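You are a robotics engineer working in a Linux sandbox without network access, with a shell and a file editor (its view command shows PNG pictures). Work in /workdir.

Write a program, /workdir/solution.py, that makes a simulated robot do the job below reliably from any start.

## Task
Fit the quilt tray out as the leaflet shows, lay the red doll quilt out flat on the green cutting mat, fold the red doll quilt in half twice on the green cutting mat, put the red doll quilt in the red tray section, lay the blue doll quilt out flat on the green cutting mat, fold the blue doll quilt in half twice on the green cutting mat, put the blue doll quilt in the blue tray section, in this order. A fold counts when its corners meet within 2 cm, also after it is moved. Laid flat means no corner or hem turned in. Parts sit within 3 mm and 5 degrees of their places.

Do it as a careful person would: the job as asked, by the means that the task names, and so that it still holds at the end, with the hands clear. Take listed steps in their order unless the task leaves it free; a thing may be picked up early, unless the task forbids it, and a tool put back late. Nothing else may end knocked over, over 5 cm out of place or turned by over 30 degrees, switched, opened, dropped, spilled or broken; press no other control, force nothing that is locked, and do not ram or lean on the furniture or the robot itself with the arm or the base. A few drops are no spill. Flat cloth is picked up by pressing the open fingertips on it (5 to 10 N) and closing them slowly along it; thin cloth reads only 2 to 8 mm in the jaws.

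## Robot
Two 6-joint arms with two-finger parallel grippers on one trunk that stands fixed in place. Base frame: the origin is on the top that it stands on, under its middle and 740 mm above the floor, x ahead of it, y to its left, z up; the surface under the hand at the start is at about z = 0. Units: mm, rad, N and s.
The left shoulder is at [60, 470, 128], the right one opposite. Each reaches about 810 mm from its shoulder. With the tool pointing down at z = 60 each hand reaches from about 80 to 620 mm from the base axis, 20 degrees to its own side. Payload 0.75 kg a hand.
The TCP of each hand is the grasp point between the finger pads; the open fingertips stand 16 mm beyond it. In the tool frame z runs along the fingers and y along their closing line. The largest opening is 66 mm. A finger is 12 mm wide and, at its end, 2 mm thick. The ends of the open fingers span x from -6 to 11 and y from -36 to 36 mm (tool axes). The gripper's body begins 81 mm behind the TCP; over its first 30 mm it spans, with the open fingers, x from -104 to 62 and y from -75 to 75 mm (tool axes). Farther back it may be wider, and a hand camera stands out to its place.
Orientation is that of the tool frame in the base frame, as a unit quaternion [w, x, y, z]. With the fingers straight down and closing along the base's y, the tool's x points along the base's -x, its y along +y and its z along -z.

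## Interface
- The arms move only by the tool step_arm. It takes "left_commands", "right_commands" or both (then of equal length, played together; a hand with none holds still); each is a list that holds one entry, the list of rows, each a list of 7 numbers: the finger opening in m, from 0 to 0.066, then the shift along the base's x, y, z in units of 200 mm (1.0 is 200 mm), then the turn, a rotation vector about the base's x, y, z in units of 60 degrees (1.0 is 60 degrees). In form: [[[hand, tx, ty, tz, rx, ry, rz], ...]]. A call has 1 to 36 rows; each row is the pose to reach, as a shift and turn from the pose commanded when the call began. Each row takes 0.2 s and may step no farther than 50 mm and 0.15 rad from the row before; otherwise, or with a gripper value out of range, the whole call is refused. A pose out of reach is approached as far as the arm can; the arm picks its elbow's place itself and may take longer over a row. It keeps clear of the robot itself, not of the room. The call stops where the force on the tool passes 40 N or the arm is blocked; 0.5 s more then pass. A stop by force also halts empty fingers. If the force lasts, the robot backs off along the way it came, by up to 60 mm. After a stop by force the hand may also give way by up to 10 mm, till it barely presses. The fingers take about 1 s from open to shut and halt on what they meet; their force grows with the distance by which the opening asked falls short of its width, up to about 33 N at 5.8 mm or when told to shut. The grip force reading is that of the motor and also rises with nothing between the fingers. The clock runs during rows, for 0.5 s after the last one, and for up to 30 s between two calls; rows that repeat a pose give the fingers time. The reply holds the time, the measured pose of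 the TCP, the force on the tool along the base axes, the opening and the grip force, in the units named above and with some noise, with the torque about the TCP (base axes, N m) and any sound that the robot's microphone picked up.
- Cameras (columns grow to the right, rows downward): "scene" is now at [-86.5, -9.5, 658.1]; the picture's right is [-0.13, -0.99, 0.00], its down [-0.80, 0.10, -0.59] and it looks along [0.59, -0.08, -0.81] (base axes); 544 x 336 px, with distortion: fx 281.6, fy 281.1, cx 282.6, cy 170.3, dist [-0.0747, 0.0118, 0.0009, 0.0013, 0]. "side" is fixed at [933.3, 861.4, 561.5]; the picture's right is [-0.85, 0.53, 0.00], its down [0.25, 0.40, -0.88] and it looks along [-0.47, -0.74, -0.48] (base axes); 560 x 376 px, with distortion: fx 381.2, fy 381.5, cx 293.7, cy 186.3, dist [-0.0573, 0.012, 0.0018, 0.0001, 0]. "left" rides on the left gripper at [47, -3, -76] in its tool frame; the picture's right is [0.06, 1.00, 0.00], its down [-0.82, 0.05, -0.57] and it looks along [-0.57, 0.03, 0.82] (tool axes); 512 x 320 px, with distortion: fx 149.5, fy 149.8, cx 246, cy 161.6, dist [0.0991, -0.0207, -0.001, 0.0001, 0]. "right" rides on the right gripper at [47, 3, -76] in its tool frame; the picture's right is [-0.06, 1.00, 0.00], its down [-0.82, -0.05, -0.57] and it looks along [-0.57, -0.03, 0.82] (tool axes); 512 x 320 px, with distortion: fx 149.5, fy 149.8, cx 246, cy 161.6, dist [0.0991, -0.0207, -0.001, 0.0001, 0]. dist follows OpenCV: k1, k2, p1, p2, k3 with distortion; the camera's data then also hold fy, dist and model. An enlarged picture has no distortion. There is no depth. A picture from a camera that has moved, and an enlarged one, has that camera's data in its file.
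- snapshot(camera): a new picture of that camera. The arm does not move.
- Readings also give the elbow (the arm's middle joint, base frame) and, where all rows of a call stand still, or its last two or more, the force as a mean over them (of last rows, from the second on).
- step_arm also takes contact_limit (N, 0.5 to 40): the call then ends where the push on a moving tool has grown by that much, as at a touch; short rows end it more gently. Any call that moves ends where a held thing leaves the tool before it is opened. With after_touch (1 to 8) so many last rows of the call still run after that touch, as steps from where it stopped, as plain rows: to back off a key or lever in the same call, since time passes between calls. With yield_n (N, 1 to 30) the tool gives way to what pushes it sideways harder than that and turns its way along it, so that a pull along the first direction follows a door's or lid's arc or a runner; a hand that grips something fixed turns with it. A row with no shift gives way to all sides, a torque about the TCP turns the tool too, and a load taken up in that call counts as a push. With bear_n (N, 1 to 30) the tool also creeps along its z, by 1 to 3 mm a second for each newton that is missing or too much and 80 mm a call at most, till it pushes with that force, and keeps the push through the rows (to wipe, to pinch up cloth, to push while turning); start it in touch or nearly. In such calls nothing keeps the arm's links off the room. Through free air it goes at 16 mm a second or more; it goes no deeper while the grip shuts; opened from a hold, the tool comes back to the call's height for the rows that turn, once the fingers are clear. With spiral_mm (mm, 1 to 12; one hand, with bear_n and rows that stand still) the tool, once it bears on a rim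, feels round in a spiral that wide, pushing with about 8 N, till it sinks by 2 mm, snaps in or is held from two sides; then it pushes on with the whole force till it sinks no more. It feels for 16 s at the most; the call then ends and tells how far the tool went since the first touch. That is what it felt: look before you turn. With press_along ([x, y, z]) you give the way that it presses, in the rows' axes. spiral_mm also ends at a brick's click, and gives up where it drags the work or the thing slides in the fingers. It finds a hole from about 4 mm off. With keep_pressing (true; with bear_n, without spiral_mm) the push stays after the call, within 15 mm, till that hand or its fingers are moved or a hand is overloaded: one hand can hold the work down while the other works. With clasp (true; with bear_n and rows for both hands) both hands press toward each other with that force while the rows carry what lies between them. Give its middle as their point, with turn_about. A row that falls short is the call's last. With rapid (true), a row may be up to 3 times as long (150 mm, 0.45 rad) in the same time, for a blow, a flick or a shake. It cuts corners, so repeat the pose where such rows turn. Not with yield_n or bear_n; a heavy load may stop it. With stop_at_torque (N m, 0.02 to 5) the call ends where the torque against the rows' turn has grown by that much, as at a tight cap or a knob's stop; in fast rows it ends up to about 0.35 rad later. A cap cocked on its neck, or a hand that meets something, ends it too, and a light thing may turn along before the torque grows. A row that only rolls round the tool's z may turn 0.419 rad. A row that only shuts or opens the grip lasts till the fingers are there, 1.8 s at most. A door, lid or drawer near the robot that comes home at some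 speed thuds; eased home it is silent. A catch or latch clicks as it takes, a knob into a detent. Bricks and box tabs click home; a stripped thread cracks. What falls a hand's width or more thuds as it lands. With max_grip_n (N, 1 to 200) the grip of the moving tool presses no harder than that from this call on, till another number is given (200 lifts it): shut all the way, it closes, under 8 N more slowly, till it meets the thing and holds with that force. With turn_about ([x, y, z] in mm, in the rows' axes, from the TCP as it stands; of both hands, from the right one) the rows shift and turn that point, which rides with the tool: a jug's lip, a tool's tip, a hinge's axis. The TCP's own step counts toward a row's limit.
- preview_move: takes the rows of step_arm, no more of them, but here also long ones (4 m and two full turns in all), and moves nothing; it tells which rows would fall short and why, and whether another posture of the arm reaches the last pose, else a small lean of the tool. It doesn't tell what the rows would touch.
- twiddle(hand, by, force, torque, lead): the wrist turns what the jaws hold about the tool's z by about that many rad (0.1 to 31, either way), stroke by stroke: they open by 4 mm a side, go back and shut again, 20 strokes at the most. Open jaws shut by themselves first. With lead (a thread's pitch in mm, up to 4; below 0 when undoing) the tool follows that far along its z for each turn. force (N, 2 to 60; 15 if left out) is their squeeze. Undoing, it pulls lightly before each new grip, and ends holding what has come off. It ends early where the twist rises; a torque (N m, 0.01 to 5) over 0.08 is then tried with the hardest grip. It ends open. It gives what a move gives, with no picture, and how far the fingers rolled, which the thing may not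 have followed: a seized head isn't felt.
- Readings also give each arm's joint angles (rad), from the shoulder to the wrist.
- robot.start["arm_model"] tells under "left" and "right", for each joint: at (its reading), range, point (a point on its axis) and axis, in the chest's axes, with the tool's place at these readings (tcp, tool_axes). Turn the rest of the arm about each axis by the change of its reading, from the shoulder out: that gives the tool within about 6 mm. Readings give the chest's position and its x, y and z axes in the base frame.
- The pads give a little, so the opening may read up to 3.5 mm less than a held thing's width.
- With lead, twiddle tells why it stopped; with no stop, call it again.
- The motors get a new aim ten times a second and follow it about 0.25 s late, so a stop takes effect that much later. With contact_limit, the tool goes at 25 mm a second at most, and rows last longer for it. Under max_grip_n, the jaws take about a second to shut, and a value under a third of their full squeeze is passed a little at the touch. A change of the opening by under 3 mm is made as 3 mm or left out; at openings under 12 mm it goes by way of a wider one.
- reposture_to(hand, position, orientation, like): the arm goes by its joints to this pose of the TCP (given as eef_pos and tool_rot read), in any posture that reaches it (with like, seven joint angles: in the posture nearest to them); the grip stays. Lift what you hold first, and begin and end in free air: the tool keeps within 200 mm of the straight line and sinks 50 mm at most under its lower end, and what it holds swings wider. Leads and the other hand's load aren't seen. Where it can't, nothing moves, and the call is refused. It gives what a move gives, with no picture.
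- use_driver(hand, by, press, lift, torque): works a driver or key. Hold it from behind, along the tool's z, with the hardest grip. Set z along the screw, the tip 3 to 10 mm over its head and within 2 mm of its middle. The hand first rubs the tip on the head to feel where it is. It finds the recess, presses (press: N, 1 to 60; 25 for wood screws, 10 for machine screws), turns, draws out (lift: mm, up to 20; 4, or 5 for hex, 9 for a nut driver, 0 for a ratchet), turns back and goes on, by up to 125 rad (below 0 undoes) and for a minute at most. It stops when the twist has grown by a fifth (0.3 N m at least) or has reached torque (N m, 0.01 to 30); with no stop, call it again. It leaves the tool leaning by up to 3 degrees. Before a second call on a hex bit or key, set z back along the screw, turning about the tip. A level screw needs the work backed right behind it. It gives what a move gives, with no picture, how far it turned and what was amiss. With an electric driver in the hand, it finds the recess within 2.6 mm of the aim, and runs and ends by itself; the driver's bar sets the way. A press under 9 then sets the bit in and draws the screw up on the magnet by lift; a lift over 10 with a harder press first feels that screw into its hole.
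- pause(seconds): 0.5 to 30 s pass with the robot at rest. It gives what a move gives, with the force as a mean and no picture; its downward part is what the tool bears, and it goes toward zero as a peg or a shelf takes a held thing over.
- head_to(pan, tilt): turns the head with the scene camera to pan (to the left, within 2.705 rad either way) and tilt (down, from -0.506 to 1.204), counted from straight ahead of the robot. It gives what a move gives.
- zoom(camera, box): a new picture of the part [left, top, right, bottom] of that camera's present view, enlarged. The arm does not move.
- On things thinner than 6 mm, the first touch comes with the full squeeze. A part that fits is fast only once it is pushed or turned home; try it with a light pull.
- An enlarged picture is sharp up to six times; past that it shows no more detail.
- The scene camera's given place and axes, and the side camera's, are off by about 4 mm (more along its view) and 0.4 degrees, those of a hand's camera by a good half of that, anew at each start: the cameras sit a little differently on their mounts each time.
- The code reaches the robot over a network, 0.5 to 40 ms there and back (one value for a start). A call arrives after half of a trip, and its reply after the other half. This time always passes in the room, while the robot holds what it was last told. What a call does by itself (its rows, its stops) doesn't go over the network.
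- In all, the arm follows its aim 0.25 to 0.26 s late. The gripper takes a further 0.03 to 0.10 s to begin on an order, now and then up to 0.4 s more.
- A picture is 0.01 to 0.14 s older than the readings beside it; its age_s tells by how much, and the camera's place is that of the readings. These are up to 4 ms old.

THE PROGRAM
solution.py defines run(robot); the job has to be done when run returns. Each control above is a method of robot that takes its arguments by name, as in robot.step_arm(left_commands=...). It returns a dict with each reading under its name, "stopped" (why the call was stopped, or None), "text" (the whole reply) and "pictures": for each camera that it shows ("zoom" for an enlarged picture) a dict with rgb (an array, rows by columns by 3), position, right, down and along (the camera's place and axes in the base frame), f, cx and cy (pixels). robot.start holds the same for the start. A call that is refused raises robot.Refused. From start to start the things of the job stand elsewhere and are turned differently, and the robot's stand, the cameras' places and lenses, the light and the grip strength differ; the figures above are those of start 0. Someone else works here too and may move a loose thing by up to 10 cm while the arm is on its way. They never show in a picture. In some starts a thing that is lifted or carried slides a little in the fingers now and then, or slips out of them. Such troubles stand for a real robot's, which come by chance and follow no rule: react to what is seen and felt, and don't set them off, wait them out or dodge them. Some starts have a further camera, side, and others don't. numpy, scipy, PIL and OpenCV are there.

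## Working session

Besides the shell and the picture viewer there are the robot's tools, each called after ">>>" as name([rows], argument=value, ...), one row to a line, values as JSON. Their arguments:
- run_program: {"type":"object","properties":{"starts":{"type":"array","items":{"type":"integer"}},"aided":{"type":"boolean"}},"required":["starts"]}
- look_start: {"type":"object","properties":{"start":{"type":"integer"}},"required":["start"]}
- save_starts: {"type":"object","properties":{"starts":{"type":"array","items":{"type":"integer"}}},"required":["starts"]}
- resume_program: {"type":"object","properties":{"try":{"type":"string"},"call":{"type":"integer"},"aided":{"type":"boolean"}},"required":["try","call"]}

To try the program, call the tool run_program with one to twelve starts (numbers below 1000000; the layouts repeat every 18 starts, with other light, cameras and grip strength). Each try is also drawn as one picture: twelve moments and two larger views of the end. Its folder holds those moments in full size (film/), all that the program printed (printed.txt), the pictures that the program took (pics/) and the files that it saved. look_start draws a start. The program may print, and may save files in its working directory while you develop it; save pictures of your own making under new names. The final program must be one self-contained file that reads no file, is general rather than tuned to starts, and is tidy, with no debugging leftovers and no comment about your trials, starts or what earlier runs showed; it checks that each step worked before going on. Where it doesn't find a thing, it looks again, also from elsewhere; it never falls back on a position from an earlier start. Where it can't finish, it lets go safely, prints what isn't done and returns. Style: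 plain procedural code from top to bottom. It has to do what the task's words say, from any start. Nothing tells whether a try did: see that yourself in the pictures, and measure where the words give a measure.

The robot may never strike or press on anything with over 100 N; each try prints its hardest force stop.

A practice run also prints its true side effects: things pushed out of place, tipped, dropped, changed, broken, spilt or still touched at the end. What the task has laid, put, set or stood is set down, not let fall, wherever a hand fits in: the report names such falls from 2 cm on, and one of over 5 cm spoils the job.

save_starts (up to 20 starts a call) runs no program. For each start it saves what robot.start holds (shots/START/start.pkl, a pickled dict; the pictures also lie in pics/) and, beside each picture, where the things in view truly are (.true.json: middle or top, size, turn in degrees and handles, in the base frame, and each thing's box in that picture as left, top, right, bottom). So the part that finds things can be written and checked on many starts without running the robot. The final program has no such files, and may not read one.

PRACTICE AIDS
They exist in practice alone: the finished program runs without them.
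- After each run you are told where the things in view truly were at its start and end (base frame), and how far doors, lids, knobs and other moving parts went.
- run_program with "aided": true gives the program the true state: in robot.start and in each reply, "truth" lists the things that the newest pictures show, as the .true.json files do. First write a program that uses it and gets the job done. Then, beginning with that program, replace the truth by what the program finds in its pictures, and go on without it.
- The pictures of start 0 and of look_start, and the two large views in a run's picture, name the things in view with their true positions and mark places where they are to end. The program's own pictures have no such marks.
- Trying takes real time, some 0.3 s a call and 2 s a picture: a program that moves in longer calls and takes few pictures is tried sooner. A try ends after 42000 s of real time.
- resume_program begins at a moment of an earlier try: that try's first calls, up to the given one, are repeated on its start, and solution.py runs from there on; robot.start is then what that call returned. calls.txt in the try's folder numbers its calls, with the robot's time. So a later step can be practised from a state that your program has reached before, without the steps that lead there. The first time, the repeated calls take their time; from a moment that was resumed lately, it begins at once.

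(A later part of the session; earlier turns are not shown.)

```bash
cd /workdir; cat src/00_head.py src/10_arm.py src/20_camera.py
```

```text
"""Fits out the quilt tray, then flattens, folds and stows the two doll quilts.

Lengths are in mm and angles in rad. A hand's pose is the six numbers
(x, y, z of the fingertips, yaw, lean toward x, lean toward y). At yaw 0 the
fingers close along y and the hand's camera looks ahead, along x.
"""
import re

import cv2
import numpy as np
from scipy import ndimage
from scipy.spatial.transform import Rotation

HANDS = ("left", "right")
SIDE = {"left": 1.0, "right": -1.0}
SHOULDER = {hand: np.array([60.0, 470.0 * SIDE[hand], 128.0]) for hand in HANDS}
PARK = {hand: np.array([250.0, 490.0 * SIDE[hand], 200.0, 0, 0, 0]) for hand in HANDS}
UPPER_ARM, FOREARM, WRIST_TO_TIP, TCP_TO_TIP = 306.0, 300.0, 216.0, 16.0
WRIST_REACH, FULL_REACH = 572.0, 590.0
JOINT_PLAY = np.array([1.8, 12.0, 6.0, 3.0, 2.5, 2.0]) / 1000
RUN_UP = np.array([18.0, 45.0, 40.0, 28.0, 28.0, 28.0]) / 1000
FINGERS_DOWN = np.diag([-1.0, 1.0, -1.0])
UP, DOWN = np.array([0.0, 0.0, 1.0]), [0, 0, -1]
WIDE_OPEN, THINNEST, FINGER_MIDDLE = 66.0, 0.8, 4.0

MAT_HALF, MAT_GRID = 190.0, 60.0
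FLOOR, HOLDER_TOP, NOTCH, GROOVE = 6.0, 8.0, 44.0, 12.0
# Tones against the mat's, and their spread.
COLOURS = {"cedar": ((0.5, 0.78, -0.12), (0.13, 0.3, 0.3)), "lavender": ((0.83, 0, -0.08), (0.2, 0.2, 0.4)),
           "pale": ((0.2, 0.3, 0.25), (0.18, 0.3, 0.25)), "red": ((1.0, 0.95, -0.52), (0.2, 0.25, 0.5)),
           "blue": ((0.53, -0.39, -0.3), (0.15, 0.2, 0.5))}

state = {}


class Unfinished(Exception):
    """A step could not be completed."""


# ---------------------------------------------------------------- geometry

def unit(vector):
    return vector / max(np.linalg.norm(vector), 1e-9)


def heading(angle):
    return np.array([np.cos(angle), np.sin(angle)])


def bearing(vector):
    return np.arctan2(vector[1], vector[0])


def wrap(angle, period=2 * np.pi):
    return (angle + period / 2) % period - period / 2


def spin(rotation_vector):
    return Rotation.from_rotvec(rotation_vector).as_matrix()


def spin_between(before, after):
    return Rotation.from_matrix(after @ before.T).as_rotvec()


def turned(points, angle):
    """Plane points turned about the origin."""
    return np.asarray(points) @ spin(angle * UP)[:2, :2].T


def at_height(points, z):
    points = np.asarray(points, float)[..., :2]
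    return np.concatenate([points, np.broadcast_to(z, points.shape[:-1])[..., None]], -1)


def raised(pose, by):
    return pose + np.array([0, 0, by, 0, 0, 0])


# ---------------------------------------------------------------- arms

def call(name, **arguments):
    reply = getattr(state["robot"], name)(**arguments)
    state["readings"].update(reply)
    if not reply["stopped"] and "out of reach" in reply["text"]:
        return {**reply, "stopped": "out of reach"}
    return reply


def tool_axes(pose):
    return spin([pose[5], -pose[4], 0]) @ spin(pose[3] * UP) @ FINGERS_DOWN


def outward(hand, point):
    """The bearing of a point as seen from the hand's shoulder."""
    return bearing(point[:2] - SHOULDER[hand][:2])


def pose_of(hand, tip, axes):
    lean = unit(axes[:2, 2]) * np.arccos(np.clip(-axes[2, 2], -1, 1))
    upright = spin([-lean[1], lean[0], 0]) @ axes @ FINGERS_DOWN
    middle = outward(hand, tip)
    return np.r_[tip, middle + wrap(bearing(upright[:, 0]) - middle), lean]


def wrist_distance(hand, pose):
    return np.linalg.norm(pose[:3] - WRIST_TO_TIP * tool_axes(pose)[:, 2] - SHOULDER[hand])


def reaching(hand, point, yaw, least_lean=0.0, level=False, reach=WRIST_REACH):
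    """The pose at a point that leans outward no more than the reach needs.

    With level, it leans only so that both fingertips stay equally high.
    """
    away = heading(outward(hand, point))
    if level:
        away = heading(yaw) * np.sign(heading(yaw) @ away)
    for lean in np.arange(least_lean, 1.45, 0.02):
        pose = np.r_[point, yaw, away * lean]
        if wrist_distance(hand, pose) < reach:
            break
    return pose


def jacobian(hand, tip, axes):
    """How the fingertips shift and turn with each of the six joints."""
    shoulder = SHOULDER[hand]
    wrist = tip - WRIST_TO_TIP * axes[:, 2]
    line = unit(wrist - shoulder)
    length = np.clip(np.linalg.norm(wrist - shoulder), 100, 600)
    across = unit(np.cross(UP, line))
    part = (length ** 2 + UPPER_ARM ** 2 - FOREARM ** 2) / (2 * length)
    elbow = shoulder + line * part + np.cross(line, across) * np.sqrt(UPPER_ARM ** 2 - part ** 2)
    fore = unit(wrist - elbow)
    joints = np.array([UP, across, across, fore, unit(np.cross(fore, axes[:, 2])), axes[:, 2]])
    pivots = np.array([shoulder, shoulder, elbow, wrist, wrist, tip])
    return np.vstack([np.cross(joints, tip - pivots).T, joints.T])


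def error_terms(hand, tip, axes):
    """The pose error per unit of each joint, tool and base offset."""
    none, eye = np.zeros((3, 3)), np.eye(3)
    lever = np.cross(eye, tip - SHOULDER[hand]).T
    return np.hstack([0.03 * jacobian(hand, tip, axes),
                      np.block([[3 * axes, none], [none, 0.005 * axes]]),
                      np.block([[6 * eye, 0.012 * lever], [none, 0.012 * eye]])])


def pose_error(hand, tip, axes):
    return error_terms(hand, tip, axes) @ state["offsets"][hand] + np.r_[axes @ state["fingers"][hand], 0, 0, 0]


def read_tool(hand):
    """The fingertips' place and the tool's axes as the motors read them."""
    w, x, y, z = state["readings"][hand + "_tool_rot"]
    axes = Rotation.from_quat([x, y, z, w]).as_matrix()
    return np.array(state["readings"][hand + "_eef_pos"]) + TCP_TO_TIP * axes[:, 2], axes


def true_tool(hand):
    tip, axes = read_tool(hand)
    error = pose_error(hand, tip, axes)
    return tip + error[:3], spin(error[3:]) @ axes


def where(hand):
    return pose_of(hand, *true_tool(hand))


def as_read(hand, pose):
    """What the motors will read when the hand truly is at a pose."""
    tip, axes = pose[:3], tool_axes(pose)
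    for _ in range(2):
        error = pose_error(hand, tip, axes)
        tip, axes = pose[:3] - error[:3], spin(-error[3:]) @ tool_axes(pose)
    return tip, axes


def gap(hand):
    return state["readings"][hand + "_finger_gap"]


def joint_turns(joints, shift):
    weight = np.array([1, 1, 1, 200, 200, 200.0])
    return np.linalg.lstsq(joints * weight[:, None], shift * weight, rcond=1e-2)[0]


def rows_along(hand, poses, run_up=None):
    """The step_arm rows through poses, the first of which is the present one.

    A joint that changes direction is sent farther by its play. With run_up
    (a distance per pose), all joints come to the last pose the way they sink.
    """
    slack, sent, before = state["slack"][hand], [], None
    for index, pose in enumerate(poses):
        tip, axes = as_read(hand, pose)
        joints, back = jacobian(hand, tip, axes), 0.0
        if before and run_up:
            slack = np.where(joint_turns(joints, np.r_[-UP, 0, 0, 0]) < -3e-4, -1.0, 1.0)
            back = run_up[index] * RUN_UP
        elif before:
            turns = joint_turns(joints, np.r_[tip - before[0], spin_between(before[1], axes)])
            slack = np.clip(slack + np.clip(turns / 4e-4, -1, 1), -1, 1)
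        before = tip, axes
        extra = joints @ ((JOINT_PLAY - back) * slack)
        axes = spin(extra[3:]) @ axes
        sent.append((tip + extra[:3] - TCP_TO_TIP * axes[:, 2], axes))
    state["slack"][hand] = slack
    return [np.r_[state["opening"][hand] / 1000, (tcp - sent[0][0]) / 200,
                  spin_between(sent[0][1], axes) / (np.pi / 3)].tolist() for tcp, axes in sent[1:]]


def within_reach(hand, pose):
    """A pose, leaned farther outward if the arm is too short for it."""
    for _ in range(80):
        if wrist_distance(hand, pose) < FULL_REACH or np.hypot(*pose[4:]) > 1.55:
            break
        pose = pose + np.r_[0, 0, 0, 0, 0.02 * heading(outward(hand, pose))]
    return pose


def move(ways, step=34.0, rest=0, **options):
    """Moves hands together, each through its pose or poses; tells why it was stopped, if it was."""
    ways = {hand: np.vstack([where(hand), [within_reach(hand, pose) for pose in np.atleast_2d(way)]])
            for hand, way in ways.items()}
    legs = np.array([np.diff(way, axis=0) for way in ways.values()])
    length = np.linalg.norm(legs[..., :3], axis=2) / step
    turn = (abs(legs[..., 3]) + np.linalg.norm(legs[..., 4:], axis=2)) / 0.11
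    marks = np.r_[0, np.cumsum(np.maximum(length, turn).max(0) + 1e-6)]
    times = np.linspace(0, marks[-1], max(2, int(np.ceil(marks[-1]))) + 1)
    times = np.r_[times, [marks[-1]] * rest]
    poses = {hand: np.array([np.interp(times, marks, column) for column in way.T]).T
             for hand, way in ways.items()}
    for first in range(0, len(times) - 1, 36):
        commands = {hand + "_commands": [rows_along(hand, poses[hand][first:first + 37])] for hand in ways}
        stopped = call("step_arm", **commands, **options)["stopped"]
        if stopped and "left the tool" in stopped and all(gap(hand) > THINNEST for hand in ways):
            row = first + int(re.search(r"\d+", stopped).group())
            ahead = {hand: way[min(np.searchsorted(marks, times[row]), len(way) - 1):] for hand, way in ways.items()}
            return move(ahead, step, rest, **options)
        if stopped:
            return stopped
    return None


def miss(hand, goal):
    """How far a hand is from a pose; height and turns count for less."""
    return np.linalg.norm((where(hand) - goal) * [1, 1, 0.3, 40, 40, 40])


def settle(goals, within=0.6, tries=3):
    """Brings hands in free air exactly to poses: they back off upward and creep in."""
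    run_up = [0, 0.2, 0.6, 1, 1, 0.7, 0.45, 0.28, 0.16, 0.08, 0.03, 0]
    far = {hand: goal for hand, goal in goals.items() if miss(hand, goal) > 8}
    if far:
        move(far)
    for _ in range(tries):
        commands = {}
        for hand, goal in goals.items():
            poses = [*np.linspace(where(hand), goal, 4), *[goal] * 8]
            commands[hand + "_commands"] = [rows_along(hand, poses, run_up)]
        call("step_arm", **commands)
        goals = {hand: goal for hand, goal in goals.items() if miss(hand, goal) > within}
        if not goals:
            return


def hold_still(hands, rows=1, **options):
    commands = {hand + "_commands": [[[state["opening"][hand] / 1000] + [0.0] * 6] * rows] for hand in hands}
    return call("step_arm", **commands, **options)["stopped"]


def grip(hands, opening, **options):
    for hand in hands:
        state["opening"][hand] = opening
    return hold_still(hands, **options)


def park(hands=HANDS):
    """Takes hands up and out to the sides, clear of the work and of the scene camera's view."""
    ways = {}
    for hand in hands:
        now = where(hand)
        if np.linalg.norm(now[:3] - PARK[hand][:3]) > 40:
            ways[hand] = [reaching(hand, at_height(now, max(now[2], 130)), now[3], np.hypot(*now[4:])), PARK[hand]]
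    if ways:
        move(ways)


# ---------------------------------------------------------------- cameras

def project(camera, points):
    """The pixels at which points are seen."""
    offset = np.asarray(points, float) - camera["position"]
    depth = np.maximum(offset @ camera["along"], 1.0)
    x, y = offset @ camera["right"] / depth, offset @ camera["down"] / depth
    if "dist" in camera:
        k1, k2, p1, p2 = camera["dist"][:4]
        r = x * x + y * y
        scale = 1 + k1 * np.minimum(r, 3.5) + k2 * np.minimum(r, 3.5) ** 2
        x, y = (x * scale + 2 * p1 * x * y + p2 * (r + 2 * x * x),
                y * scale + 2 * p2 * x * y + p1 * (r + 2 * y * y))
    return np.stack([camera["f"] * x + camera["cx"], camera.get("fy", camera["f"]) * y + camera["cy"]], -1)


def rays(camera, pixels):
    lens = np.array([[camera["f"], 0, camera["cx"]], [0, camera.get("fy", camera["f"]), camera["cy"]], [0, 0, 1]])
    plain = cv2.undistortPointsIter(np.asarray(pixels, float).reshape(-1, 1, 2), lens,
                                    np.array(camera.get("dist", np.zeros(5))), None, None, (3, 30, 1e-6))[:, 0]
    return plain[:, :1] * camera["right"] + plain[:, 1:] * camera["down"] + camera["along"]


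def on_plane(origin, directions, z=0.0):
    """Where rays from a point meet a level plane."""
    return (origin + directions * (z - origin[2]) / np.minimum(directions[:, 2:], -1e-3))[:, :2]


def shifted(camera, twist, pivot):
    """A camera shifted and turned about a pivot."""
    rotation = spin(twist[3:])
    axes = {key: rotation @ camera[key] for key in ("right", "down", "along")}
    return {**camera, **axes, "position": pivot + twist[:3] + rotation @ (camera["position"] - pivot)}


def corrected(name, camera):
    """A camera's data with what is known of its error taken out."""
    camera = {**camera, "mat colour": state["mat colour"].get(name)}
    if name == "scene":
        return shifted(camera, state["scene error"], camera["position"])
    tip, axes = read_tool(name)
    return shifted(camera, error_terms(name, tip, axes) @ state["offsets"][name], tip)


def present_view(name):
    """The corrected data of a camera as it stands now."""
    camera, tip, axes = state["mounts"][name]
    if name != "scene":
        tip_now, axes_now = read_tool(name)
        camera = shifted(camera, np.r_[tip_now - tip, spin_between(axes, axes_now)], tip)
    return corrected(name, camera)


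def snapshot(name):
    camera = call("snapshot", camera=name)["pictures"][name]
    state["mounts"][name] = (camera, *(read_tool(name) if name in HANDS else (None, None)))
    return corrected(name, camera)


def turn_head(pan, tilt):
    call("head_to", pan=pan, tilt=min(tilt, 1.2))
    snapshot("scene")


def zoom(name, points):
    """An enlarged picture that takes in the points."""
    view = present_view(name)
    size = np.array(view["rgb"].shape[1::-1])
    pixels = project(view, points)
    low = np.clip(pixels.min(0), 0, size - 40)
    high = np.clip(pixels.max(0), low + 40, size)
    reply = call("zoom", camera=name, box=[int(value) for value in (*low, *high)])
    return corrected(name, reply["pictures"]["zoom"])


def from_above(camera, low, high, z=0.0, scale=1.0):
    """A level patch of the room as a map: rows run along x, columns along y."""
    grid = np.stack(np.meshgrid(np.arange(low[0], high[0], scale), np.arange(low[1], high[1], scale),
                                indexing="ij"), -1)
    pixels = project(camera, at_height(grid, z)).astype(np.float32)
    return cv2.remap(np.ascontiguousarray(camera["rgb"]), pixels[..., 0], pixels[..., 1], cv2.INTER_LINEAR)


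def hue_mask(rgb, hues, least_saturation, least_value=50, blur=1.0):
    """The pixels whose hue (in degrees) lies in a range."""
    hsv = cv2.cvtColor(cv2.GaussianBlur(np.ascontiguousarray(rgb), (0, 0), blur), cv2.COLOR_RGB2HSV_FULL)
    inside = (hsv[..., 0] * (360 / 256) - hues[0]) % 360 <= hues[1] - hues[0]
    return inside & (hsv[..., 1] >= least_saturation) & (hsv[..., 2] >= least_value)


def largest(mask):
    labels, count = ndimage.label(mask)
    if not count:
        return mask
    return labels == 1 + np.argmax(np.bincount(labels.ravel())[1:])


# ---------------------------------------------------------------- calibration on the mat's grid

def green(rgb):
    return hue_mask(rgb, (78, 182), 26, blur=1.5)


def tones(rgb):
    """How magenta, how warm and how bright pixels are, on a log scale."""
    return np.log(rgb + 10.0) @ np.array([[1, 1, 0], [-2, 0, 1], [1, -1, 0]])


def note_mat_colour(name, camera):
    state["mat colour"][name] = np.median(tones(camera["rgb"][largest(green(camera["rgb"]))]), 0)


def grid_marks(camera):
    """Pixels on the mat's bright lines, and the lines' normals there."""
    inside = ndimage.binary_erosion(largest(ndimage.binary_closing(green(camera["rgb"]), iterations=2)), iterations=4)
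    light = np.log(camera["rgb"][..., :2].mean(2) + 10.0)
    du, dv, duu, dvv, duv = (ndimage.gaussian_filter(light, 1.3, order=order)
                             for order in ((0, 1), (1, 0), (0, 2), (2, 0), (1, 1)))
    bend = (duu + dvv) / 2 - np.hypot((duu - dvv) / 2, duv)
    angle = 0.5 * np.arctan2(-2 * duv, dvv - duu)
    normal = np.stack([np.cos(angle), np.sin(angle)], -1)
    to_crest = -(du * normal[..., 0] + dv * normal[..., 1]) / np.minimum(bend, -1e-9)
    crest = inside & (abs(to_crest) < 0.55) & (bend < 0)
    if crest.sum() < 500:
        return np.zeros((0, 2)), np.zeros((0, 2))
    crest &= bend < np.percentile(bend[crest], 18)
    return np.argwhere(crest)[:, ::-1] + to_crest[crest, None] * normal[crest], normal[crest]


def on_mat(points):
    """Plane points in the mat's own axes."""
    return turned(points - state["mat"][:2], -state["mat"][2])


def fit_grid(camera, pivot):
    """The camera's error by the mat's grid, and its covariance; None where the grid doesn't fit."""
    pixels, normals = grid_marks(camera)
    if len(pixels) < 150:
        return None
    directions = rays(camera, pixels)

    def landing(directions, twist):
        origin = pivot + twist[:3] + spin(twist[3:]) @ (camera["position"] - pivot)
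        return on_mat(on_plane(origin, directions @ spin(twist[3:]).T))

    still, index = np.zeros(6), np.arange(len(pixels))
    spots = landing(directions, still)
    tangent = landing(rays(camera, pixels + normals[:, ::-1] * [-1, 1]), still) - spots
    axis = (abs(tangent[:, 0]) > abs(tangent[:, 1])).astype(int)
    per_pixel = abs(landing(rays(camera, pixels + normals), still) - spots)[index, axis].clip(0.3)
    prior = np.diag(np.array([8, 8, 8, 0.06, 0.06, 0.06]) ** -2.0)
    best = (0.25, None)
    for tilt in ((0, 0), (0.05, 0), (-0.05, 0), (0, 0.05), (0, -0.05)):
        twist = np.r_[0, 0, 0, tilt, 0]
        for width in (12, 8, 8, 5, 5, 3, 3, 2, 1, 1, 0.6, 0.6):
            across = landing(directions, twist)[index, axis]
            off = (across - np.clip(np.round(across / MAT_GRID), -3, 3) * MAT_GRID) / per_pixel
            slope = np.stack([(landing(directions, twist + nudge)[index, axis] - across) / per_pixel / 1e-4
                              for nudge in np.eye(6) * 1e-4], 1)
            weight = 0.1 / (width * (1 + (off / width) ** 2)) ** 2
            covariance = np.linalg.inv(slope.T @ (slope * weight[:, None]) + prior)
            twist = twist - covariance @ (slope.T @ (weight * off) + prior @ twist)
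            twist[:2] = turned(wrap(turned(twist[:2], -state["mat"][2]), MAT_GRID), state["mat"][2])
        share = np.mean(abs(off) < 0.8) - 5 * np.mean(abs(landing(directions, twist)).max(1) > MAT_HALF + 5)
        if share > best[0] + 0.02:
            best = (share, (twist, covariance))
    return best[1]


def square_around(middle, half, z=0.0):
    return at_height(middle[:2] + half * np.array([[-1, -1], [-1, 1], [1, 1], [1, -1]]), z)


def find_mat():
    """Finds the mat with the scene camera and corrects that camera by the grid."""
    state["scene error"] = np.zeros(6)
    camera = snapshot("scene")
    seen = largest(ndimage.binary_opening(green(camera["rgb"]), iterations=2))
    if seen.sum() < 2000:
        return False
    points = on_plane(camera["position"], rays(camera, np.argwhere(seen)[:, ::-1]))
    middle, size, angle = cv2.minAreaRect(points.astype(np.float32))
    if not 1.5 * MAT_HALF < min(size) <= max(size) < 2.3 * MAT_HALF:
        return False
    state["mat"] = np.r_[middle, wrap(np.radians(angle), np.pi / 2)]
    camera = zoom("scene", square_around(state["mat"], MAT_HALF + 20))
    pixels, _ = grid_marks(camera)
    if len(pixels) < 150:
        return False
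    marks = on_plane(camera["position"], rays(camera, pixels)) - middle
    yaws = state["mat"][2] + np.linspace(-0.08, 0.08, 41)
    phases = np.array([np.exp(2j * np.pi * turned(marks, -yaw) / MAT_GRID).mean(0) for yaw in yaws])
    best = np.argmax(abs(phases).sum(1))
    state["mat"] = np.r_[middle + turned(np.angle(phases[best]) * MAT_GRID / (2 * np.pi), yaws[best]), yaws[best]]
    fit = fit_grid(camera, camera["position"])
    if fit:
        state["scene error"] = fit[0]
        note_mat_colour("scene", camera)
    return fit is not None


def learn_offsets(hand):
    """Improves the hand's error model by one picture of the grid; tells whether that worked."""
    tip, axes = read_tool(hand)
    camera = snapshot(hand)
    fit = fit_grid(camera, true_tool(hand)[0])
    if fit is None:
        return False
    terms, doubt = error_terms(hand, tip, axes), state["doubt"][hand]
    spread = terms @ doubt @ terms.T + fit[1] + np.diag(np.array([0.4] * 3 + [0.002] * 3) ** 2)
    if fit[0] @ np.linalg.solve(spread, fit[0]) > 80:
        return False
    gain = doubt @ terms.T @ np.linalg.inv(spread)
    state["offsets"][hand] = state["offsets"][hand] + gain @ fit[0]
    state["doubt"][hand] = doubt - gain @ terms @ doubt
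    note_mat_colour(hand, camera)
    return True


def finger_offset(pictures, camera, tip, axes):
    """How far the open fingertips lie from where their camera's data put them, in the tool's axes."""
    light = np.sort([picture.max(2) for picture in pictures], 0)[-2]
    light = cv2.GaussianBlur(cv2.resize(light, None, fx=4, fy=4, interpolation=cv2.INTER_CUBIC), (0, 0), 2)
    sights = []
    for side in (-1, 1):
        near = project(camera, tip + axes @ [2, side * WIDE_OPEN / 2, 0]).astype(int) * 4
        u, v = np.meshgrid(np.arange(-70, 71) + near[0], np.arange(-70, 71) + near[1])
        dark = largest(light[v, u] < np.mean(np.percentile(light[v, u], (8, 55))))
        pixels = np.c_[u[dark], v[dark]]
        ends = [pixels[pixels @ way > (pixels @ way).max() - 1.5].mean(0)
                for way in ((-0.55 * side, -0.83), (-side, 0.08))]
        sight = rays(camera, (np.mean(ends, 0) - 1.5) / 4)[0] @ axes
        sights.append(sight / sight[2])
    depth = WIDE_OPEN / (sights[1][1] - sights[0][1])
    offset = (camera["position"] - tip) @ axes + depth * np.mean(sights, 0) - [FINGER_MIDDLE, 0, 0]
    return offset if np.linalg.norm(offset) < 14 else np.zeros(3)


def calibrate():
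    """Ties the scene camera and both hands to the mat."""
    park()
    pan, tilt = state["readings"]["head pan, tilt"]
    for turn in ((0, 0), (0.3, 0), (-0.3, 0), (0, -0.2), (0, 0.2)):
        if any(turn):
            turn_head(pan + turn[0], tilt + turn[1])
        if find_mat():
            break
    else:
        raise Unfinished("the cutting mat was not found")
    stations = ((-60, 120, 150, -0.5, 0), (-150, 130, 120, 0.4, 0), (-120, 40, 110, -0.3, 0.35),
                (20, 110, 110, -1.5, 0), (40, 90, 120, -0.8, 0.3), (-130, 100, 150, -1.3, 0))
    for hand in HANDS:
        good, pictures = 0, []
        for x, y, z, yaw, lean in stations:
            point = at_height(state["mat"][:2] + [x, y * SIDE[hand]], z)
            move({hand: reaching(hand, point, yaw * SIDE[hand], lean)}, rest=1)
            good += learn_offsets(hand)
            pictures.append(state["mounts"][hand][0]["rgb"])
        state["fingers"][hand] = finger_offset(pictures, *state["mounts"][hand])
        park([hand])
        if good < 2:
            raise Unfinished(f"the {hand} hand's camera could not see the mat's grid")


def begin(robot):
    start = robot.start
    state.clear()
    state.update(robot=robot, readings=dict(start),
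                 opening={hand: WIDE_OPEN for hand in HANDS}, slack={hand: np.zeros(6) for hand in HANDS},
                 offsets={hand: np.zeros(18) for hand in HANDS}, doubt={hand: np.eye(18) for hand in HANDS})
    state["mat colour"], state["fingers"] = {}, {hand: np.zeros(3) for hand in HANDS}
    state["mounts"] = {hand: (start["pictures"][hand], *read_tool(hand)) for hand in HANDS}
```

```bash
cd /workdir; cat src/30_shapes.py
```

```text
# ---------------------------------------------------------------- finding the rigid things
# A thing's frame is a 4 x 4 matrix with its origin under its middle and its first axis along it.

def frame_of(place, axes):
    frame = np.eye(4)
    frame[:3, :3], frame[:3, 3] = axes, place
    return frame


def upright(place, yaw):
    return frame_of(place, spin(yaw * UP))


def placed(frame, points):
    return np.asarray(points, float) @ frame[:3, :3].T + frame[:3, 3]


def twisted(frame, twist):
    """A frame shifted and turned in its own axes."""
    return frame @ frame_of(twist[:3], spin(twist[3:]))


def twist_between(before, after):
    step = np.linalg.inv(before) @ after
    return np.r_[step[:3, 3], spin_between(np.eye(3), step[:3, :3])]


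def loop(points):
    return list(zip(points, points[1:] + points[:1]))


def rim(u, v, z):
    return loop([(-u, -v, z), (u, -v, z), (u, v, z), (-u, v, z)])


def prism(profile, depth):
    """The edges of a profile drawn out to both sides by a vector."""
    back, front = ([np.add(point, np.multiply(depth, side)) for point in profile] for side in (-1, 1))
    return loop(back) + loop(front) + list(zip(back, front))


def shape_of(edges, boxes, tops, spacing):
    """A thing's points along its edges, its solid boxes and its level faces (z, box, colour, outlined)."""
    points, directions = [], []
    for start, end in np.array(edges, float):
        count = max(2, int(np.linalg.norm(end - start) / spacing))
        points += [start + (end - start) * (index + 1) / (count + 1) for index in range(count)]
        directions += [unit(end - start)] * count
    boxes = np.array(boxes, float).reshape(-1, 3, 2)
    return {"points": np.array(points), "directions": np.array(directions), "boxes": boxes, "tops": tops,
            "radius": float(np.hypot(*abs(boxes[:, :2]).max((0, 2))))}


def tray_shape():
    edges = rim(203, 106, 50) + rim(195, 98, 50) + rim(195, 98, FLOOR) + [((0, -92, FLOOR), (0, 92, FLOOR))] * 2
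    walls = [(-203, 203, 98, 106, 0, 50), (-203, 203, -106, -98, 0, 50), (195, 203, -106, 106, 0, 50),
             (-203, -195, -106, 106, 0, 50), (-203, 203, -106, 106, 0, FLOOR)]
    tops = [(50, (-203, 203, -106, 106), None, True), (50, (-195, 195, -98, 98), None, True),
            (FLOOR, (-150, 0, -65, 65), "red", False), (FLOOR, (0, 150, -65, 65), "blue", False)]
    return shape_of(edges, walls, tops, 5.0)


def divider_shape():
    teeth = [(-97, -81), (-39, -21), (21, 39), (81, 97)]
    crest = [point for low, high in teeth
             for point in ((low, 0, NOTCH), (low, 0, 56), (high, 0, 56), (high, 0, NOTCH))]
    boxes = [(-97, 97, -6, 6, 0, NOTCH)] + [(low, high, -6, 6, 0, 56) for low, high in teeth]
    tops = [(56, (low, high, -6, 6), "pale", True) for low, high in teeth]
    tops += [(NOTCH, (middle - 14, middle + 14, -6, 6), "pale", False) for middle in (-60, 0, 60)]
    return shape_of(prism([(-97, 0, 0), *crest[1:-1], (97, 0, 0)], (0, 6, 0)), boxes, tops, 2.5)


def block_shape(colour):
    profile = [(0, v, z) for v, z in ((-16, 0), (-7, 0), (-7, GROOVE), (7, GROOVE), (7, 0),
                                      (16, 0), (16, 32), (-16, 32))]
    boxes = [(-20, 20, -16, 16, GROOVE, 32), (-20, 20, 7, 16, 0, 32), (-20, 20, -16, -7, 0, 32)]
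    return shape_of(prism(profile, (20, 0, 0)), boxes, [(32, (-20, 20, -16, 16), colour, True)], 1.5)


def likeness(camera, rgb, colour):
    """How well pixels match a colour, from 0 to 1; the mat serves as the white balance."""
    middle, spread = COLOURS[colour]
    return np.exp(-0.5 * (((tones(rgb) - camera["mat colour"] - middle) / spread) ** 2).sum(-1))


def box_means(image, box, half, reach):
    """An image's mean over a box (in cells from its middle), for all shifts up to a reach."""
    sums, size = cv2.integral(image.astype(np.float32)), 2 * reach + 1
    top, bottom, left, right = np.round(box).astype(int) + half - reach + [0, 1, 0, 1]
    total = sum(sign * sums[row:row + size, column:column + size]
                for sign, row, column in ((1, bottom, right), (-1, top, right), (-1, bottom, left), (1, top, left)))
    return total / ((bottom - top) * (right - left))


def search(camera, shape, middle, reach, yaws, cell=1.5, allowed=None):
    """The score and frame of the best upright match of a thing's level faces round a place."""
    reach = int(reach / cell)
    half = reach + int(shape["radius"] / cell) + 3
    cells = np.stack(np.mgrid[-half:half + 1, -half:half + 1], -1) * cell
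    shifts = cells[half - reach:half + reach + 1, half - reach:half + reach + 1]
    smooth = cv2.GaussianBlur(np.ascontiguousarray(camera["rgb"]), (0, 0), 0.8)
    best = (0.0, None)
    for yaw in yaws:
        frame, patches, outline, colour = upright(middle, yaw), {}, [], []
        for z, box, name, outlined in shape["tops"]:
            if z not in patches:
                pixels = project(camera, placed(frame, at_height(cells, z))).astype(np.float32)
                patch = cv2.remap(smooth, pixels[..., 0], pixels[..., 1], cv2.INTER_LINEAR).astype(np.float32)
                slopes = [np.tanh(np.linalg.norm(slope, axis=-1) / 30) for slope in np.gradient(patch, axis=(0, 1))]
                patches[z] = {None: patch, "slopes": slopes}
            layers = patches[z]
            u0, u1, v0, v1 = np.array(box) / cell
            if outlined:
                outline += [box_means(layers["slopes"][0], (u, u, v0, v1), half, reach) for u in (u0, u1)]
                outline += [box_means(layers["slopes"][1], (u0, u1, v, v), half, reach) for v in (v0, v1)]
            if name:
                if name not in layers:
                    layers[name] = likeness(camera, layers[None], name)
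                colour.append(box_means(layers[name], (u0 + 1, u1 - 1, v0 + 1, v1 - 1), half, reach))
        score = np.sqrt(np.clip(outline, 0, 1)).mean(0) ** 2 * np.mean(colour, 0)
        places = placed(frame, at_height(shifts, 0.0))
        if allowed:
            score = score * allowed(places)
        index = np.unravel_index(np.argmax(score), score.shape)
        if score[index] > best[0]:
            best = (float(score[index]), upright(places[index], yaw))
    return best


def hidden(eye, points, shape, frame):
    """Which points a thing hides from an eye."""
    inverse = np.linalg.inv(frame)
    start = placed(inverse, points)
    way = placed(inverse, eye) - start
    limits = (shape["boxes"] + [0.3, -0.3] - start[:, None, :, None]) / (way[:, None, :, None] + 1e-9)
    enter, leave = limits.min(3).max(2), limits.max(3).min(2)
    return ((enter < leave) & (leave > 0) & (enter < 1)).any(1)


def edge_images(camera):
    """A picture's colour slopes, and where it doesn't show the dark robot."""
    if "slopes" not in camera:
        smooth = cv2.GaussianBlur(camera["rgb"].astype(np.float32), (0, 0), 1.0)
        camera["slopes"] = np.gradient(smooth, axis=(0, 1))[::-1]
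        bright, chroma = smooth.max(2), np.ptp(smooth, axis=2)
        robot = ndimage.binary_opening((bright < 100) & (chroma < 28), iterations=2)
        camera["clear"] = ndimage.binary_erosion(~robot, iterations=5).astype(np.float32)
    return camera["slopes"], camera["clear"]


def sample(image, pixels):
    pixels = pixels.astype(np.float32)
    return cv2.remap(image, pixels[..., 0], pixels[..., 1], cv2.INTER_LINEAR)


def edge_offsets(camera, shape, frame, others, reach):
    """For a thing's visible edge points: the distance to the edge in the picture, its
    strength, how that distance changes with the frame, and the size of a pixel there."""
    (slope_u, slope_v), clear = edge_images(camera)
    points = placed(frame, shape["points"])
    pixels = project(camera, points)
    depth = (points - camera["position"]) @ camera["along"]
    seen = (depth > 20) & (sample(clear, pixels[None])[0] > 0.9)
    for thing in ((shape, frame), *others):
        seen &= ~hidden(camera["position"], points, *thing)
    if seen.sum() < 5:
        return np.zeros(0), np.zeros(0), np.zeros((0, 6)), np.zeros(0)
    own, pixels, size = shape["points"][seen], pixels[seen], depth[seen] / camera["f"]
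    tangent = project(camera, placed(frame, own + shape["directions"][seen])) - pixels
    normal = tangent[:, ::-1] * [-1, 1] / np.linalg.norm(tangent, axis=1, keepdims=True).clip(1e-6)
    steps = np.linspace(-1, 1, 31) * np.clip(reach / size, 2.5, 30)[:, None]
    probes = pixels[:, None] + steps[..., None] * normal[:, None]
    across = sample(slope_u, probes) * normal[:, None, :1] + sample(slope_v, probes) * normal[:, None, 1:]
    strength = np.linalg.norm(across, axis=2) * (sample(clear, probes) > 0.9)
    peak = (strength[:, 1:-1] >= strength[:, :-2]) & (strength[:, 1:-1] >= strength[:, 2:])
    choice = np.argmax(peak * np.sqrt(strength[:, 1:-1]) * np.exp(-np.linspace(-1, 1, 29) ** 2), 1)
    index = np.arange(len(own))
    change = np.stack([((project(camera, placed(twisted(frame, nudge), own)) - pixels) * normal).sum(1) / 1e-4
                       for nudge in np.eye(6) * 1e-4], 1)
    return steps[index, choice + 1], strength[index, choice + 1] * peak[index, choice], change, size


def fit_edges(cameras, shape, frame, doubt, others=(), reach=4.0):
    """Refines a thing's frame by its edges; also gives the share of them that were found.

    doubt tells how far the frame may be off along and about its own axes.
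    """
    first, prior = frame, np.diag(np.asarray(doubt, float) ** -2)
    for part in (1, 1, 0.7, 0.5, 0.35, 0.25, 0.25):
        found = [edge_offsets(camera, shape, frame, others, reach * part) for camera in cameras]
        off, strength, change, size = (np.concatenate(column) for column in zip(*found))
        if len(off) < 15:
            return first, 0.0
        width = np.maximum(0.4 * reach * part / size, 0.8)
        trust = strength ** 2 / (strength ** 2 + 10.0 ** 2)
        weight = 0.3 * trust / (width ** 2 + off ** 2) / (1 + (off / width) ** 2)
        normal_matrix = change.T @ (change * weight[:, None]) + prior
        frame = twisted(frame, np.linalg.solve(
            normal_matrix, change.T @ (weight * off) - prior @ twist_between(first, frame)))
    return frame, float(np.mean(trust * (abs(off) < np.maximum(1.2, 0.4 / size))))


def extent(shape, frame, margin=0.0):
    """The corners of a box round a thing."""
    low, high = shape["boxes"][:, :, 0].min(0) - margin, shape["boxes"][:, :, 1].max(0) + margin
    return placed(frame, [(u, v, z) for u in (low[0], high[0]) for v in (low[1], high[1])
                          for z in (low[2] + margin, high[2])])
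```

```bash
cd /workdir; cat src/40_fit.py
```

```text
# ---------------------------------------------------------------- fitting out the tray

TRAY = tray_shape()
# width: between the fingers; tips: the fingertips' height on the part; lip: the height of the edges that enter first;
# entry: how high over its seat it is lined up; rim: how high it rests if it misses; tilt: its tilt as it enters.
DIVIDER = {"name": "divider", "shape": divider_shape(), "width": 12, "tips": 20, "lip": 0, "entry": 58, "rim": 44,
           "tilt": 0.065, "yaw step": 0.04}
CEDAR = {"name": "cedar block", "shape": block_shape("cedar"), "width": 32, "tips": 9, "lip": GROOVE, "entry": 32,
         "rim": 12, "tilt": 0.24, "yaw step": 0.13}
LAVENDER = {**CEDAR, "name": "lavender block", "shape": block_shape("lavender")}
FITTER = "right"
CARRY_HEIGHT = 84.0
GOOD_FIT = 0.5


def yaw_of(frame):
    return bearing(frame[:, 0])


def tool_frame(hand):
    return frame_of(*true_tool(hand))


def facing_out(frame):
    """Of a part's two like ways round, the one that suits the wrist."""
    ahead = heading(outward(FITTER, frame[:3, 3]) + 0.3) @ frame[:2, 0] > 0
    return frame if ahead else twisted(frame, np.r_[0, 0, 0, np.pi * UP])


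def seat_of(notch):
    """Where the divider (notch None) or the block on a notch (its offset along the divider) belongs."""
    if notch is None:
        return twisted(state["tray"], np.r_[FLOOR * UP, np.pi / 2 * UP])
    return twisted(state["divider"], np.r_[notch, 0, NOTCH - GROOVE, 0, 0, 0])


def fixed_things():
    return [(shape, state[name]) for name, shape in (("tray", TRAY), ("divider", DIVIDER["shape"])) if name in state]


def note_tray(frame):
    """Records where the tray is; a divider that is in it goes along."""
    if "divider" in state:
        state["divider"] = frame @ np.linalg.inv(state["tray"]) @ state["divider"]
    state["tray"] = frame


def tray_in_scene(near, reach):
    """A scene picture of the tray and the tray's frame in it, or None."""
    camera = zoom("scene", extent(TRAY, near, 25))
    frame, share = fit_edges([camera], TRAY, near, [5, 5, 1, 0.003, 0.003, 0.03])
    if share < 0.65:
        wide = snapshot("scene")
        _, frame = search(wide, TRAY, near[:3, 3], reach, yaw_of(near) + np.linspace(-0.6, 0.6, 25), cell=5)
        camera = zoom("scene", extent(TRAY, frame, 25))
        _, frame = search(camera, TRAY, frame[:3, 3], 24, yaw_of(frame) + np.linspace(-0.06, 0.06, 7), cell=2)
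        frame, share = fit_edges([camera], TRAY, frame, [5, 5, 1, 0.003, 0.003, 0.03])
    return (camera, frame) if share > GOOD_FIT else None


def find_tray():
    near = state.get("tray", upright(at_height(state["mat"], 0), 0))
    for reach in (150 if "tray" in state else 480, 600):
        found = tray_in_scene(near, reach)
        if found:
            note_tray(state.setdefault("scene to hand", np.eye(4)) @ found[1])
            return
        park()
    raise Unfinished("the tray was not found")


def best_part(camera, part, middle, reach, yaws):
    """The nearest sound match of a part that isn't fitted yet, or None."""
    top = part["shape"]["boxes"][:, 2].max()
    tops = [placed(seat_of(notch), top * UP) for notch in (-60, 0, 60) if "divider" in state]
    taken = [on_plane(camera["position"], np.array([point - camera["position"]]), middle[2] + top)[0] for point in tops]

    def allowed(places):
        free = np.ones(places.shape[:2], bool)
        for place in taken:
            free &= np.linalg.norm(places[..., :2] - place[:2], axis=-1) > 25
        return free

    for _ in range(2):
        score, frame = search(camera, part["shape"], middle, reach, yaws, allowed=allowed)
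        if score < 0.1:
            break
        frame, share = fit_edges([camera], part["shape"], frame, [3, 3, 4, 0.01, 0.01, 0.08], fixed_things(), 3.0)
        if share > GOOD_FIT:
            return facing_out(frame)
        taken.append(frame[:3, 3])
    return None


def find_part(part):
    """Looks for a part between the mat and the tray, then all over, then with the hand's camera."""
    between = at_height((state["mat"][:2] + state["tray"][:2, 3]) / 2, HOLDER_TOP)
    yaws = np.arange(0, np.pi, part["yaw step"])
    for reach in (200, 330):
        frame = best_part(zoom("scene", square_around(between, reach)), part, between, reach, yaws)
        if frame is not None:
            return frame
        park()
    for shift in ((-110, 0, 0), (90, 0, 0), (-110, -170, 0), (90, -170, 0)):
        spot = between + shift
        move({FITTER: reaching(FITTER, spot + (-40, 0, 150), 0.0)}, rest=1)
        frame = best_part(snapshot(FITTER), part, spot, 140, yaws)
        if frame is not None:
            return frame
    raise Unfinished(f"the {part['name']} was not found")


def grasp_pose(part, frame):
    tip = frame[:3, 3] + part["tips"] * UP
    yaw = outward(FITTER, tip) + wrap(yaw_of(frame) - outward(FITTER, tip))
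    return reaching(FITTER, tip, yaw, level=True, reach=585)


def holds(part):
    return part["width"] - 4.5 < gap(FITTER) < part["width"] + 2.5


def travel(goal, height):
    """Takes the fitting hand to a pose by way of a safe height."""
    now = where(FITTER)
    return move({FITTER: [raised(now, max(height - now[2], 0)), raised(goal, max(height - goal[2], 0)), goal]}, rest=1)


def take(part, frame):
    """Picks a part up; gives its frame in the tool's, or None where that failed."""
    shape, state["opening"][FITTER] = part["shape"], part["width"] + 18
    over = shape["boxes"][:, 2].max() - part["tips"] + 14
    travel(raised(grasp_pose(part, frame), over), CARRY_HEIGHT + 15)
    frame, share = fit_edges([zoom(FITTER, extent(shape, frame, 25))], shape, frame,
                             [4, 4, 1.5, 0.01, 0.01, 0.08], fixed_things(), 5.0)
    if share < 0.35:
        return None
    goal = grasp_pose(part, frame)
    settle({FITTER: raised(goal, over - 6)}, within=1.2, tries=2)
    if move({FITTER: goal}, step=6, rest=1):
        return None
    grip([FITTER], 0.0, rows=2)
    if not holds(part):
        grip([FITTER], part["width"] + 18)
        return None
    held = np.linalg.inv(tool_frame(FITTER)) @ frame
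    pitch = np.arctan2(held[2, 0], -held[0, 0])
    return frame_of(held[:3, 3] * [1, 0, 1], spin([0, pitch, 0]) @ FINGERS_DOWN)


def carrying(held, frame):
    """The hand's pose that puts the held part at a frame."""
    tool = frame @ np.linalg.inv(held)
    return pose_of(FITTER, tool[:3, 3], tool[:3, :3])


def watch_tray(others):
    """Pictures of the tray by the hand's camera and the scene camera, brought to agree on it; or None."""
    found = tray_in_scene(state["tray"], 150)
    if found is None:
        return None
    note_tray(state["scene to hand"] @ found[1])
    close = snapshot(FITTER)
    frame, share = fit_edges([close], TRAY, state["tray"], [2, 2, 1.5, 0.004, 0.004, 0.006], others, 3.0)
    if share > GOOD_FIT:
        note_tray(frame)
        state["scene to hand"] = frame @ np.linalg.inv(found[1])
    scene = zoom("scene", extent(DIVIDER["shape"], seat_of(None), 30) + [[0, 0, 0], [0, 0, 40]] * 4)
    return [close, shifted(scene, twist_between(np.eye(4), state["scene to hand"]), np.zeros(3))]


def refit_divider(cameras, others):
    frame, share = fit_edges(cameras, DIVIDER["shape"], state["divider"], [1.5, 1.5, 1, 0.02, 0.005, 0.01],
                             [(TRAY, state["tray"]), *others], 2.5)
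    if share > 0.35:
        state["divider"] = frame


def part_in_hand(part, held, cameras):
    """Measures how a part sits in the fingers; None where it isn't seen there."""
    tool, best = tool_frame(FITTER), (0.35, None)
    guesses = [np.zeros(6)] + [np.r_[u, 0, z, 0, pitch, 0] for pitch in (0, -0.1, 0.1, -0.22, 0.22)
                               for z in (0, -5, -10) for u in (0, -6, 6)][1:]
    for guess in guesses:
        frame, share = fit_edges(cameras, part["shape"], twisted(tool @ held, guess),
                                 [4, 1.2, 4, 0.01, 0.08, 0.01], fixed_things())
        if share > best[0]:
            best = (share, np.linalg.inv(tool) @ frame)
        if share > 0.55:
            break
    return best[1]


def entering(part, notch, held, along, aside, height, tilt):
    """The hand's pose that holds a part over its seat, with its right end lower by a share of its tilt."""
    seat = seat_of(notch)
    rightward = -np.sign(seat[1, 0])
    lip = frame_of([along * rightward, aside, height + part["lip"]], spin([0, tilt * part["tilt"] * rightward, 0]))
    return carrying(held, seat @ lip @ frame_of(-part["lip"] * UP, np.eye(3)))


def line_up(part, notch, held, aside):
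    """Brings the held part exactly over its seat; gives its frame in the tool's, or None if it is lost."""
    for round_number in range(5):
        goal = entering(part, notch, held, -3, aside, part["entry"], 1)
        if miss(FITTER, goal) > 15:
            short = np.r_[-40 * state["tray"][:3, 0] * (notch is None), 0, 0, 0]
            travel(raised(goal + short, 6), CARRY_HEIGHT + part["tips"])
        if not holds(part):
            return None
        in_hand = [(part["shape"], tool_frame(FITTER) @ held)]
        cameras = watch_tray(in_hand + fixed_things()[1:])
        if cameras is None:
            continue
        cameras[0] = zoom(FITTER, square_around(where(FITTER), 45, where(FITTER)[2]))
        measured = part_in_hand(part, held, cameras)
        held = held if measured is None else measured
        if notch is not None:
            refit_divider(cameras, [(part["shape"], tool_frame(FITTER) @ held)])
        goal = entering(part, notch, held, -3, aside, part["entry"], 1)
        if round_number and miss(FITTER, goal) < 1.0:
            break
        if miss(FITTER, goal) < 50:
            settle({FITTER: goal}, within=0.6)
    return held if holds(part) else None


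def push_home(part, notch, held, aside):
    """Dips one end of the held part into its seat, slides it against the side, levels it and lowers it.

    Tells whether it got down to the seat.
    """
    rim, seated = part["rim"], entering(part, notch, held, 0, aside, 0, 0)[2]
    way = [entering(part, notch, held, along, aside, height, tilt)
           for along, height, tilt in ((-3, rim, 1), (3.5, rim - 1, 1), (3.5, rim - 8, 0), (1, rim - 9, 0))]
    if not move({FITTER: way}, step=1.5, contact_limit=18):
        for _ in range(3):
            move({FITTER: raised(where(FITTER), seated - 2 - where(FITTER)[2])}, step=2.5, contact_limit=7)
            if where(FITTER)[2] < seated + 3 and holds(part):
                hold_still([FITTER], rows=3, bear_n=8)
                return True
    move({FITTER: raised(where(FITTER), seated + part["entry"] - where(FITTER)[2])}, step=4, rest=1)
    return False


def set_down(part, held):
    """Stands the held part on the mat, where it can be taken afresh; gives its frame."""
    frame = upright(at_height(state["mat"][:2] + [-40, -95], 0), yaw_of(tool_frame(FITTER) @ held))
    goal = carrying(held, frame)
    travel(raised(goal, 18), CARRY_HEIGHT + part["tips"])
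    move({FITTER: raised(goal, -2)}, step=3, contact_limit=6)
    hold_still([FITTER], rows=8, bear_n=8, press_along=DOWN)
    let_go_of(part)
    return frame


def let_go_of(part):
    grip([FITTER], part["width"] + 22)
    now = where(FITTER)
    move({FITTER: raised(now, max(CARRY_HEIGHT + 20 - now[2], 0))}, step=15, rest=1)


def part_at_seat(part, notch):
    """The frame of a part that is at or near its seat, or None; and whether it sits right."""
    cameras = watch_tray(fixed_things()[1:])
    if cameras is None:
        return None, False
    cameras[0] = zoom(FITTER, extent(part["shape"], seat_of(notch), 25))
    if notch is not None:
        refit_divider(cameras, [(part["shape"], seat_of(notch))])
    seat = seat_of(notch)
    fits = [fit_edges(cameras, part["shape"], twisted(seat, np.r_[along, 0, lift, 0, pitch, 0]),
                      [3, 3, 3, 0.05, 0.05, 0.05], fixed_things(), 3.0)
            for along, lift, pitch in ((0, 0, 0), (0, 5, 0), (0, 10, 0), (4, 6, -0.28), (-4, 6, 0.28))]
    frame, share = max(fits, key=lambda fit: fit[1])
    off = twist_between(seat, frame)
    sits = np.linalg.norm(off[:2]) < 3.5 and off[2] < 2.7 and np.linalg.norm(off[3:]) < 0.075
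    return (frame, sits) if share > (0.22 if sits else 0.33) else (None, False)


def insert(part, notch, held):
    """Brings the held part into its seat, else sets it down; gives its frame where it was set down."""
    for aside in (0, 1.5, -1.5, 0):
        held = line_up(part, notch, held, aside)
        if held is None or push_home(part, notch, held, aside) or not holds(part):
            return None
    return set_down(part, held)


def fit_part(part, notch):
    frame = None
    for _ in range(6):
        held = take(part, find_part(part) if frame is None else frame)
        if held is None:
            frame = None
            park()
            continue
        frame = insert(part, notch, held)
        if frame is None:
            let_go_of(part)
            frame, sits = part_at_seat(part, notch)
            if sits:
                state.setdefault("divider", frame_of(at_height(frame[:3, 3], seat_of(None)[2, 3]), frame[:3, :3]))
                return
    raise Unfinished(f"the {part['name']} could not be fitted")


def fit_out_tray():
    find_tray()
    for part, notch in ((DIVIDER, None), (CEDAR, 60.0), (CEDAR, -60.0), (LAVENDER, 0.0)):
        fit_part(part, notch)
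    park()
```

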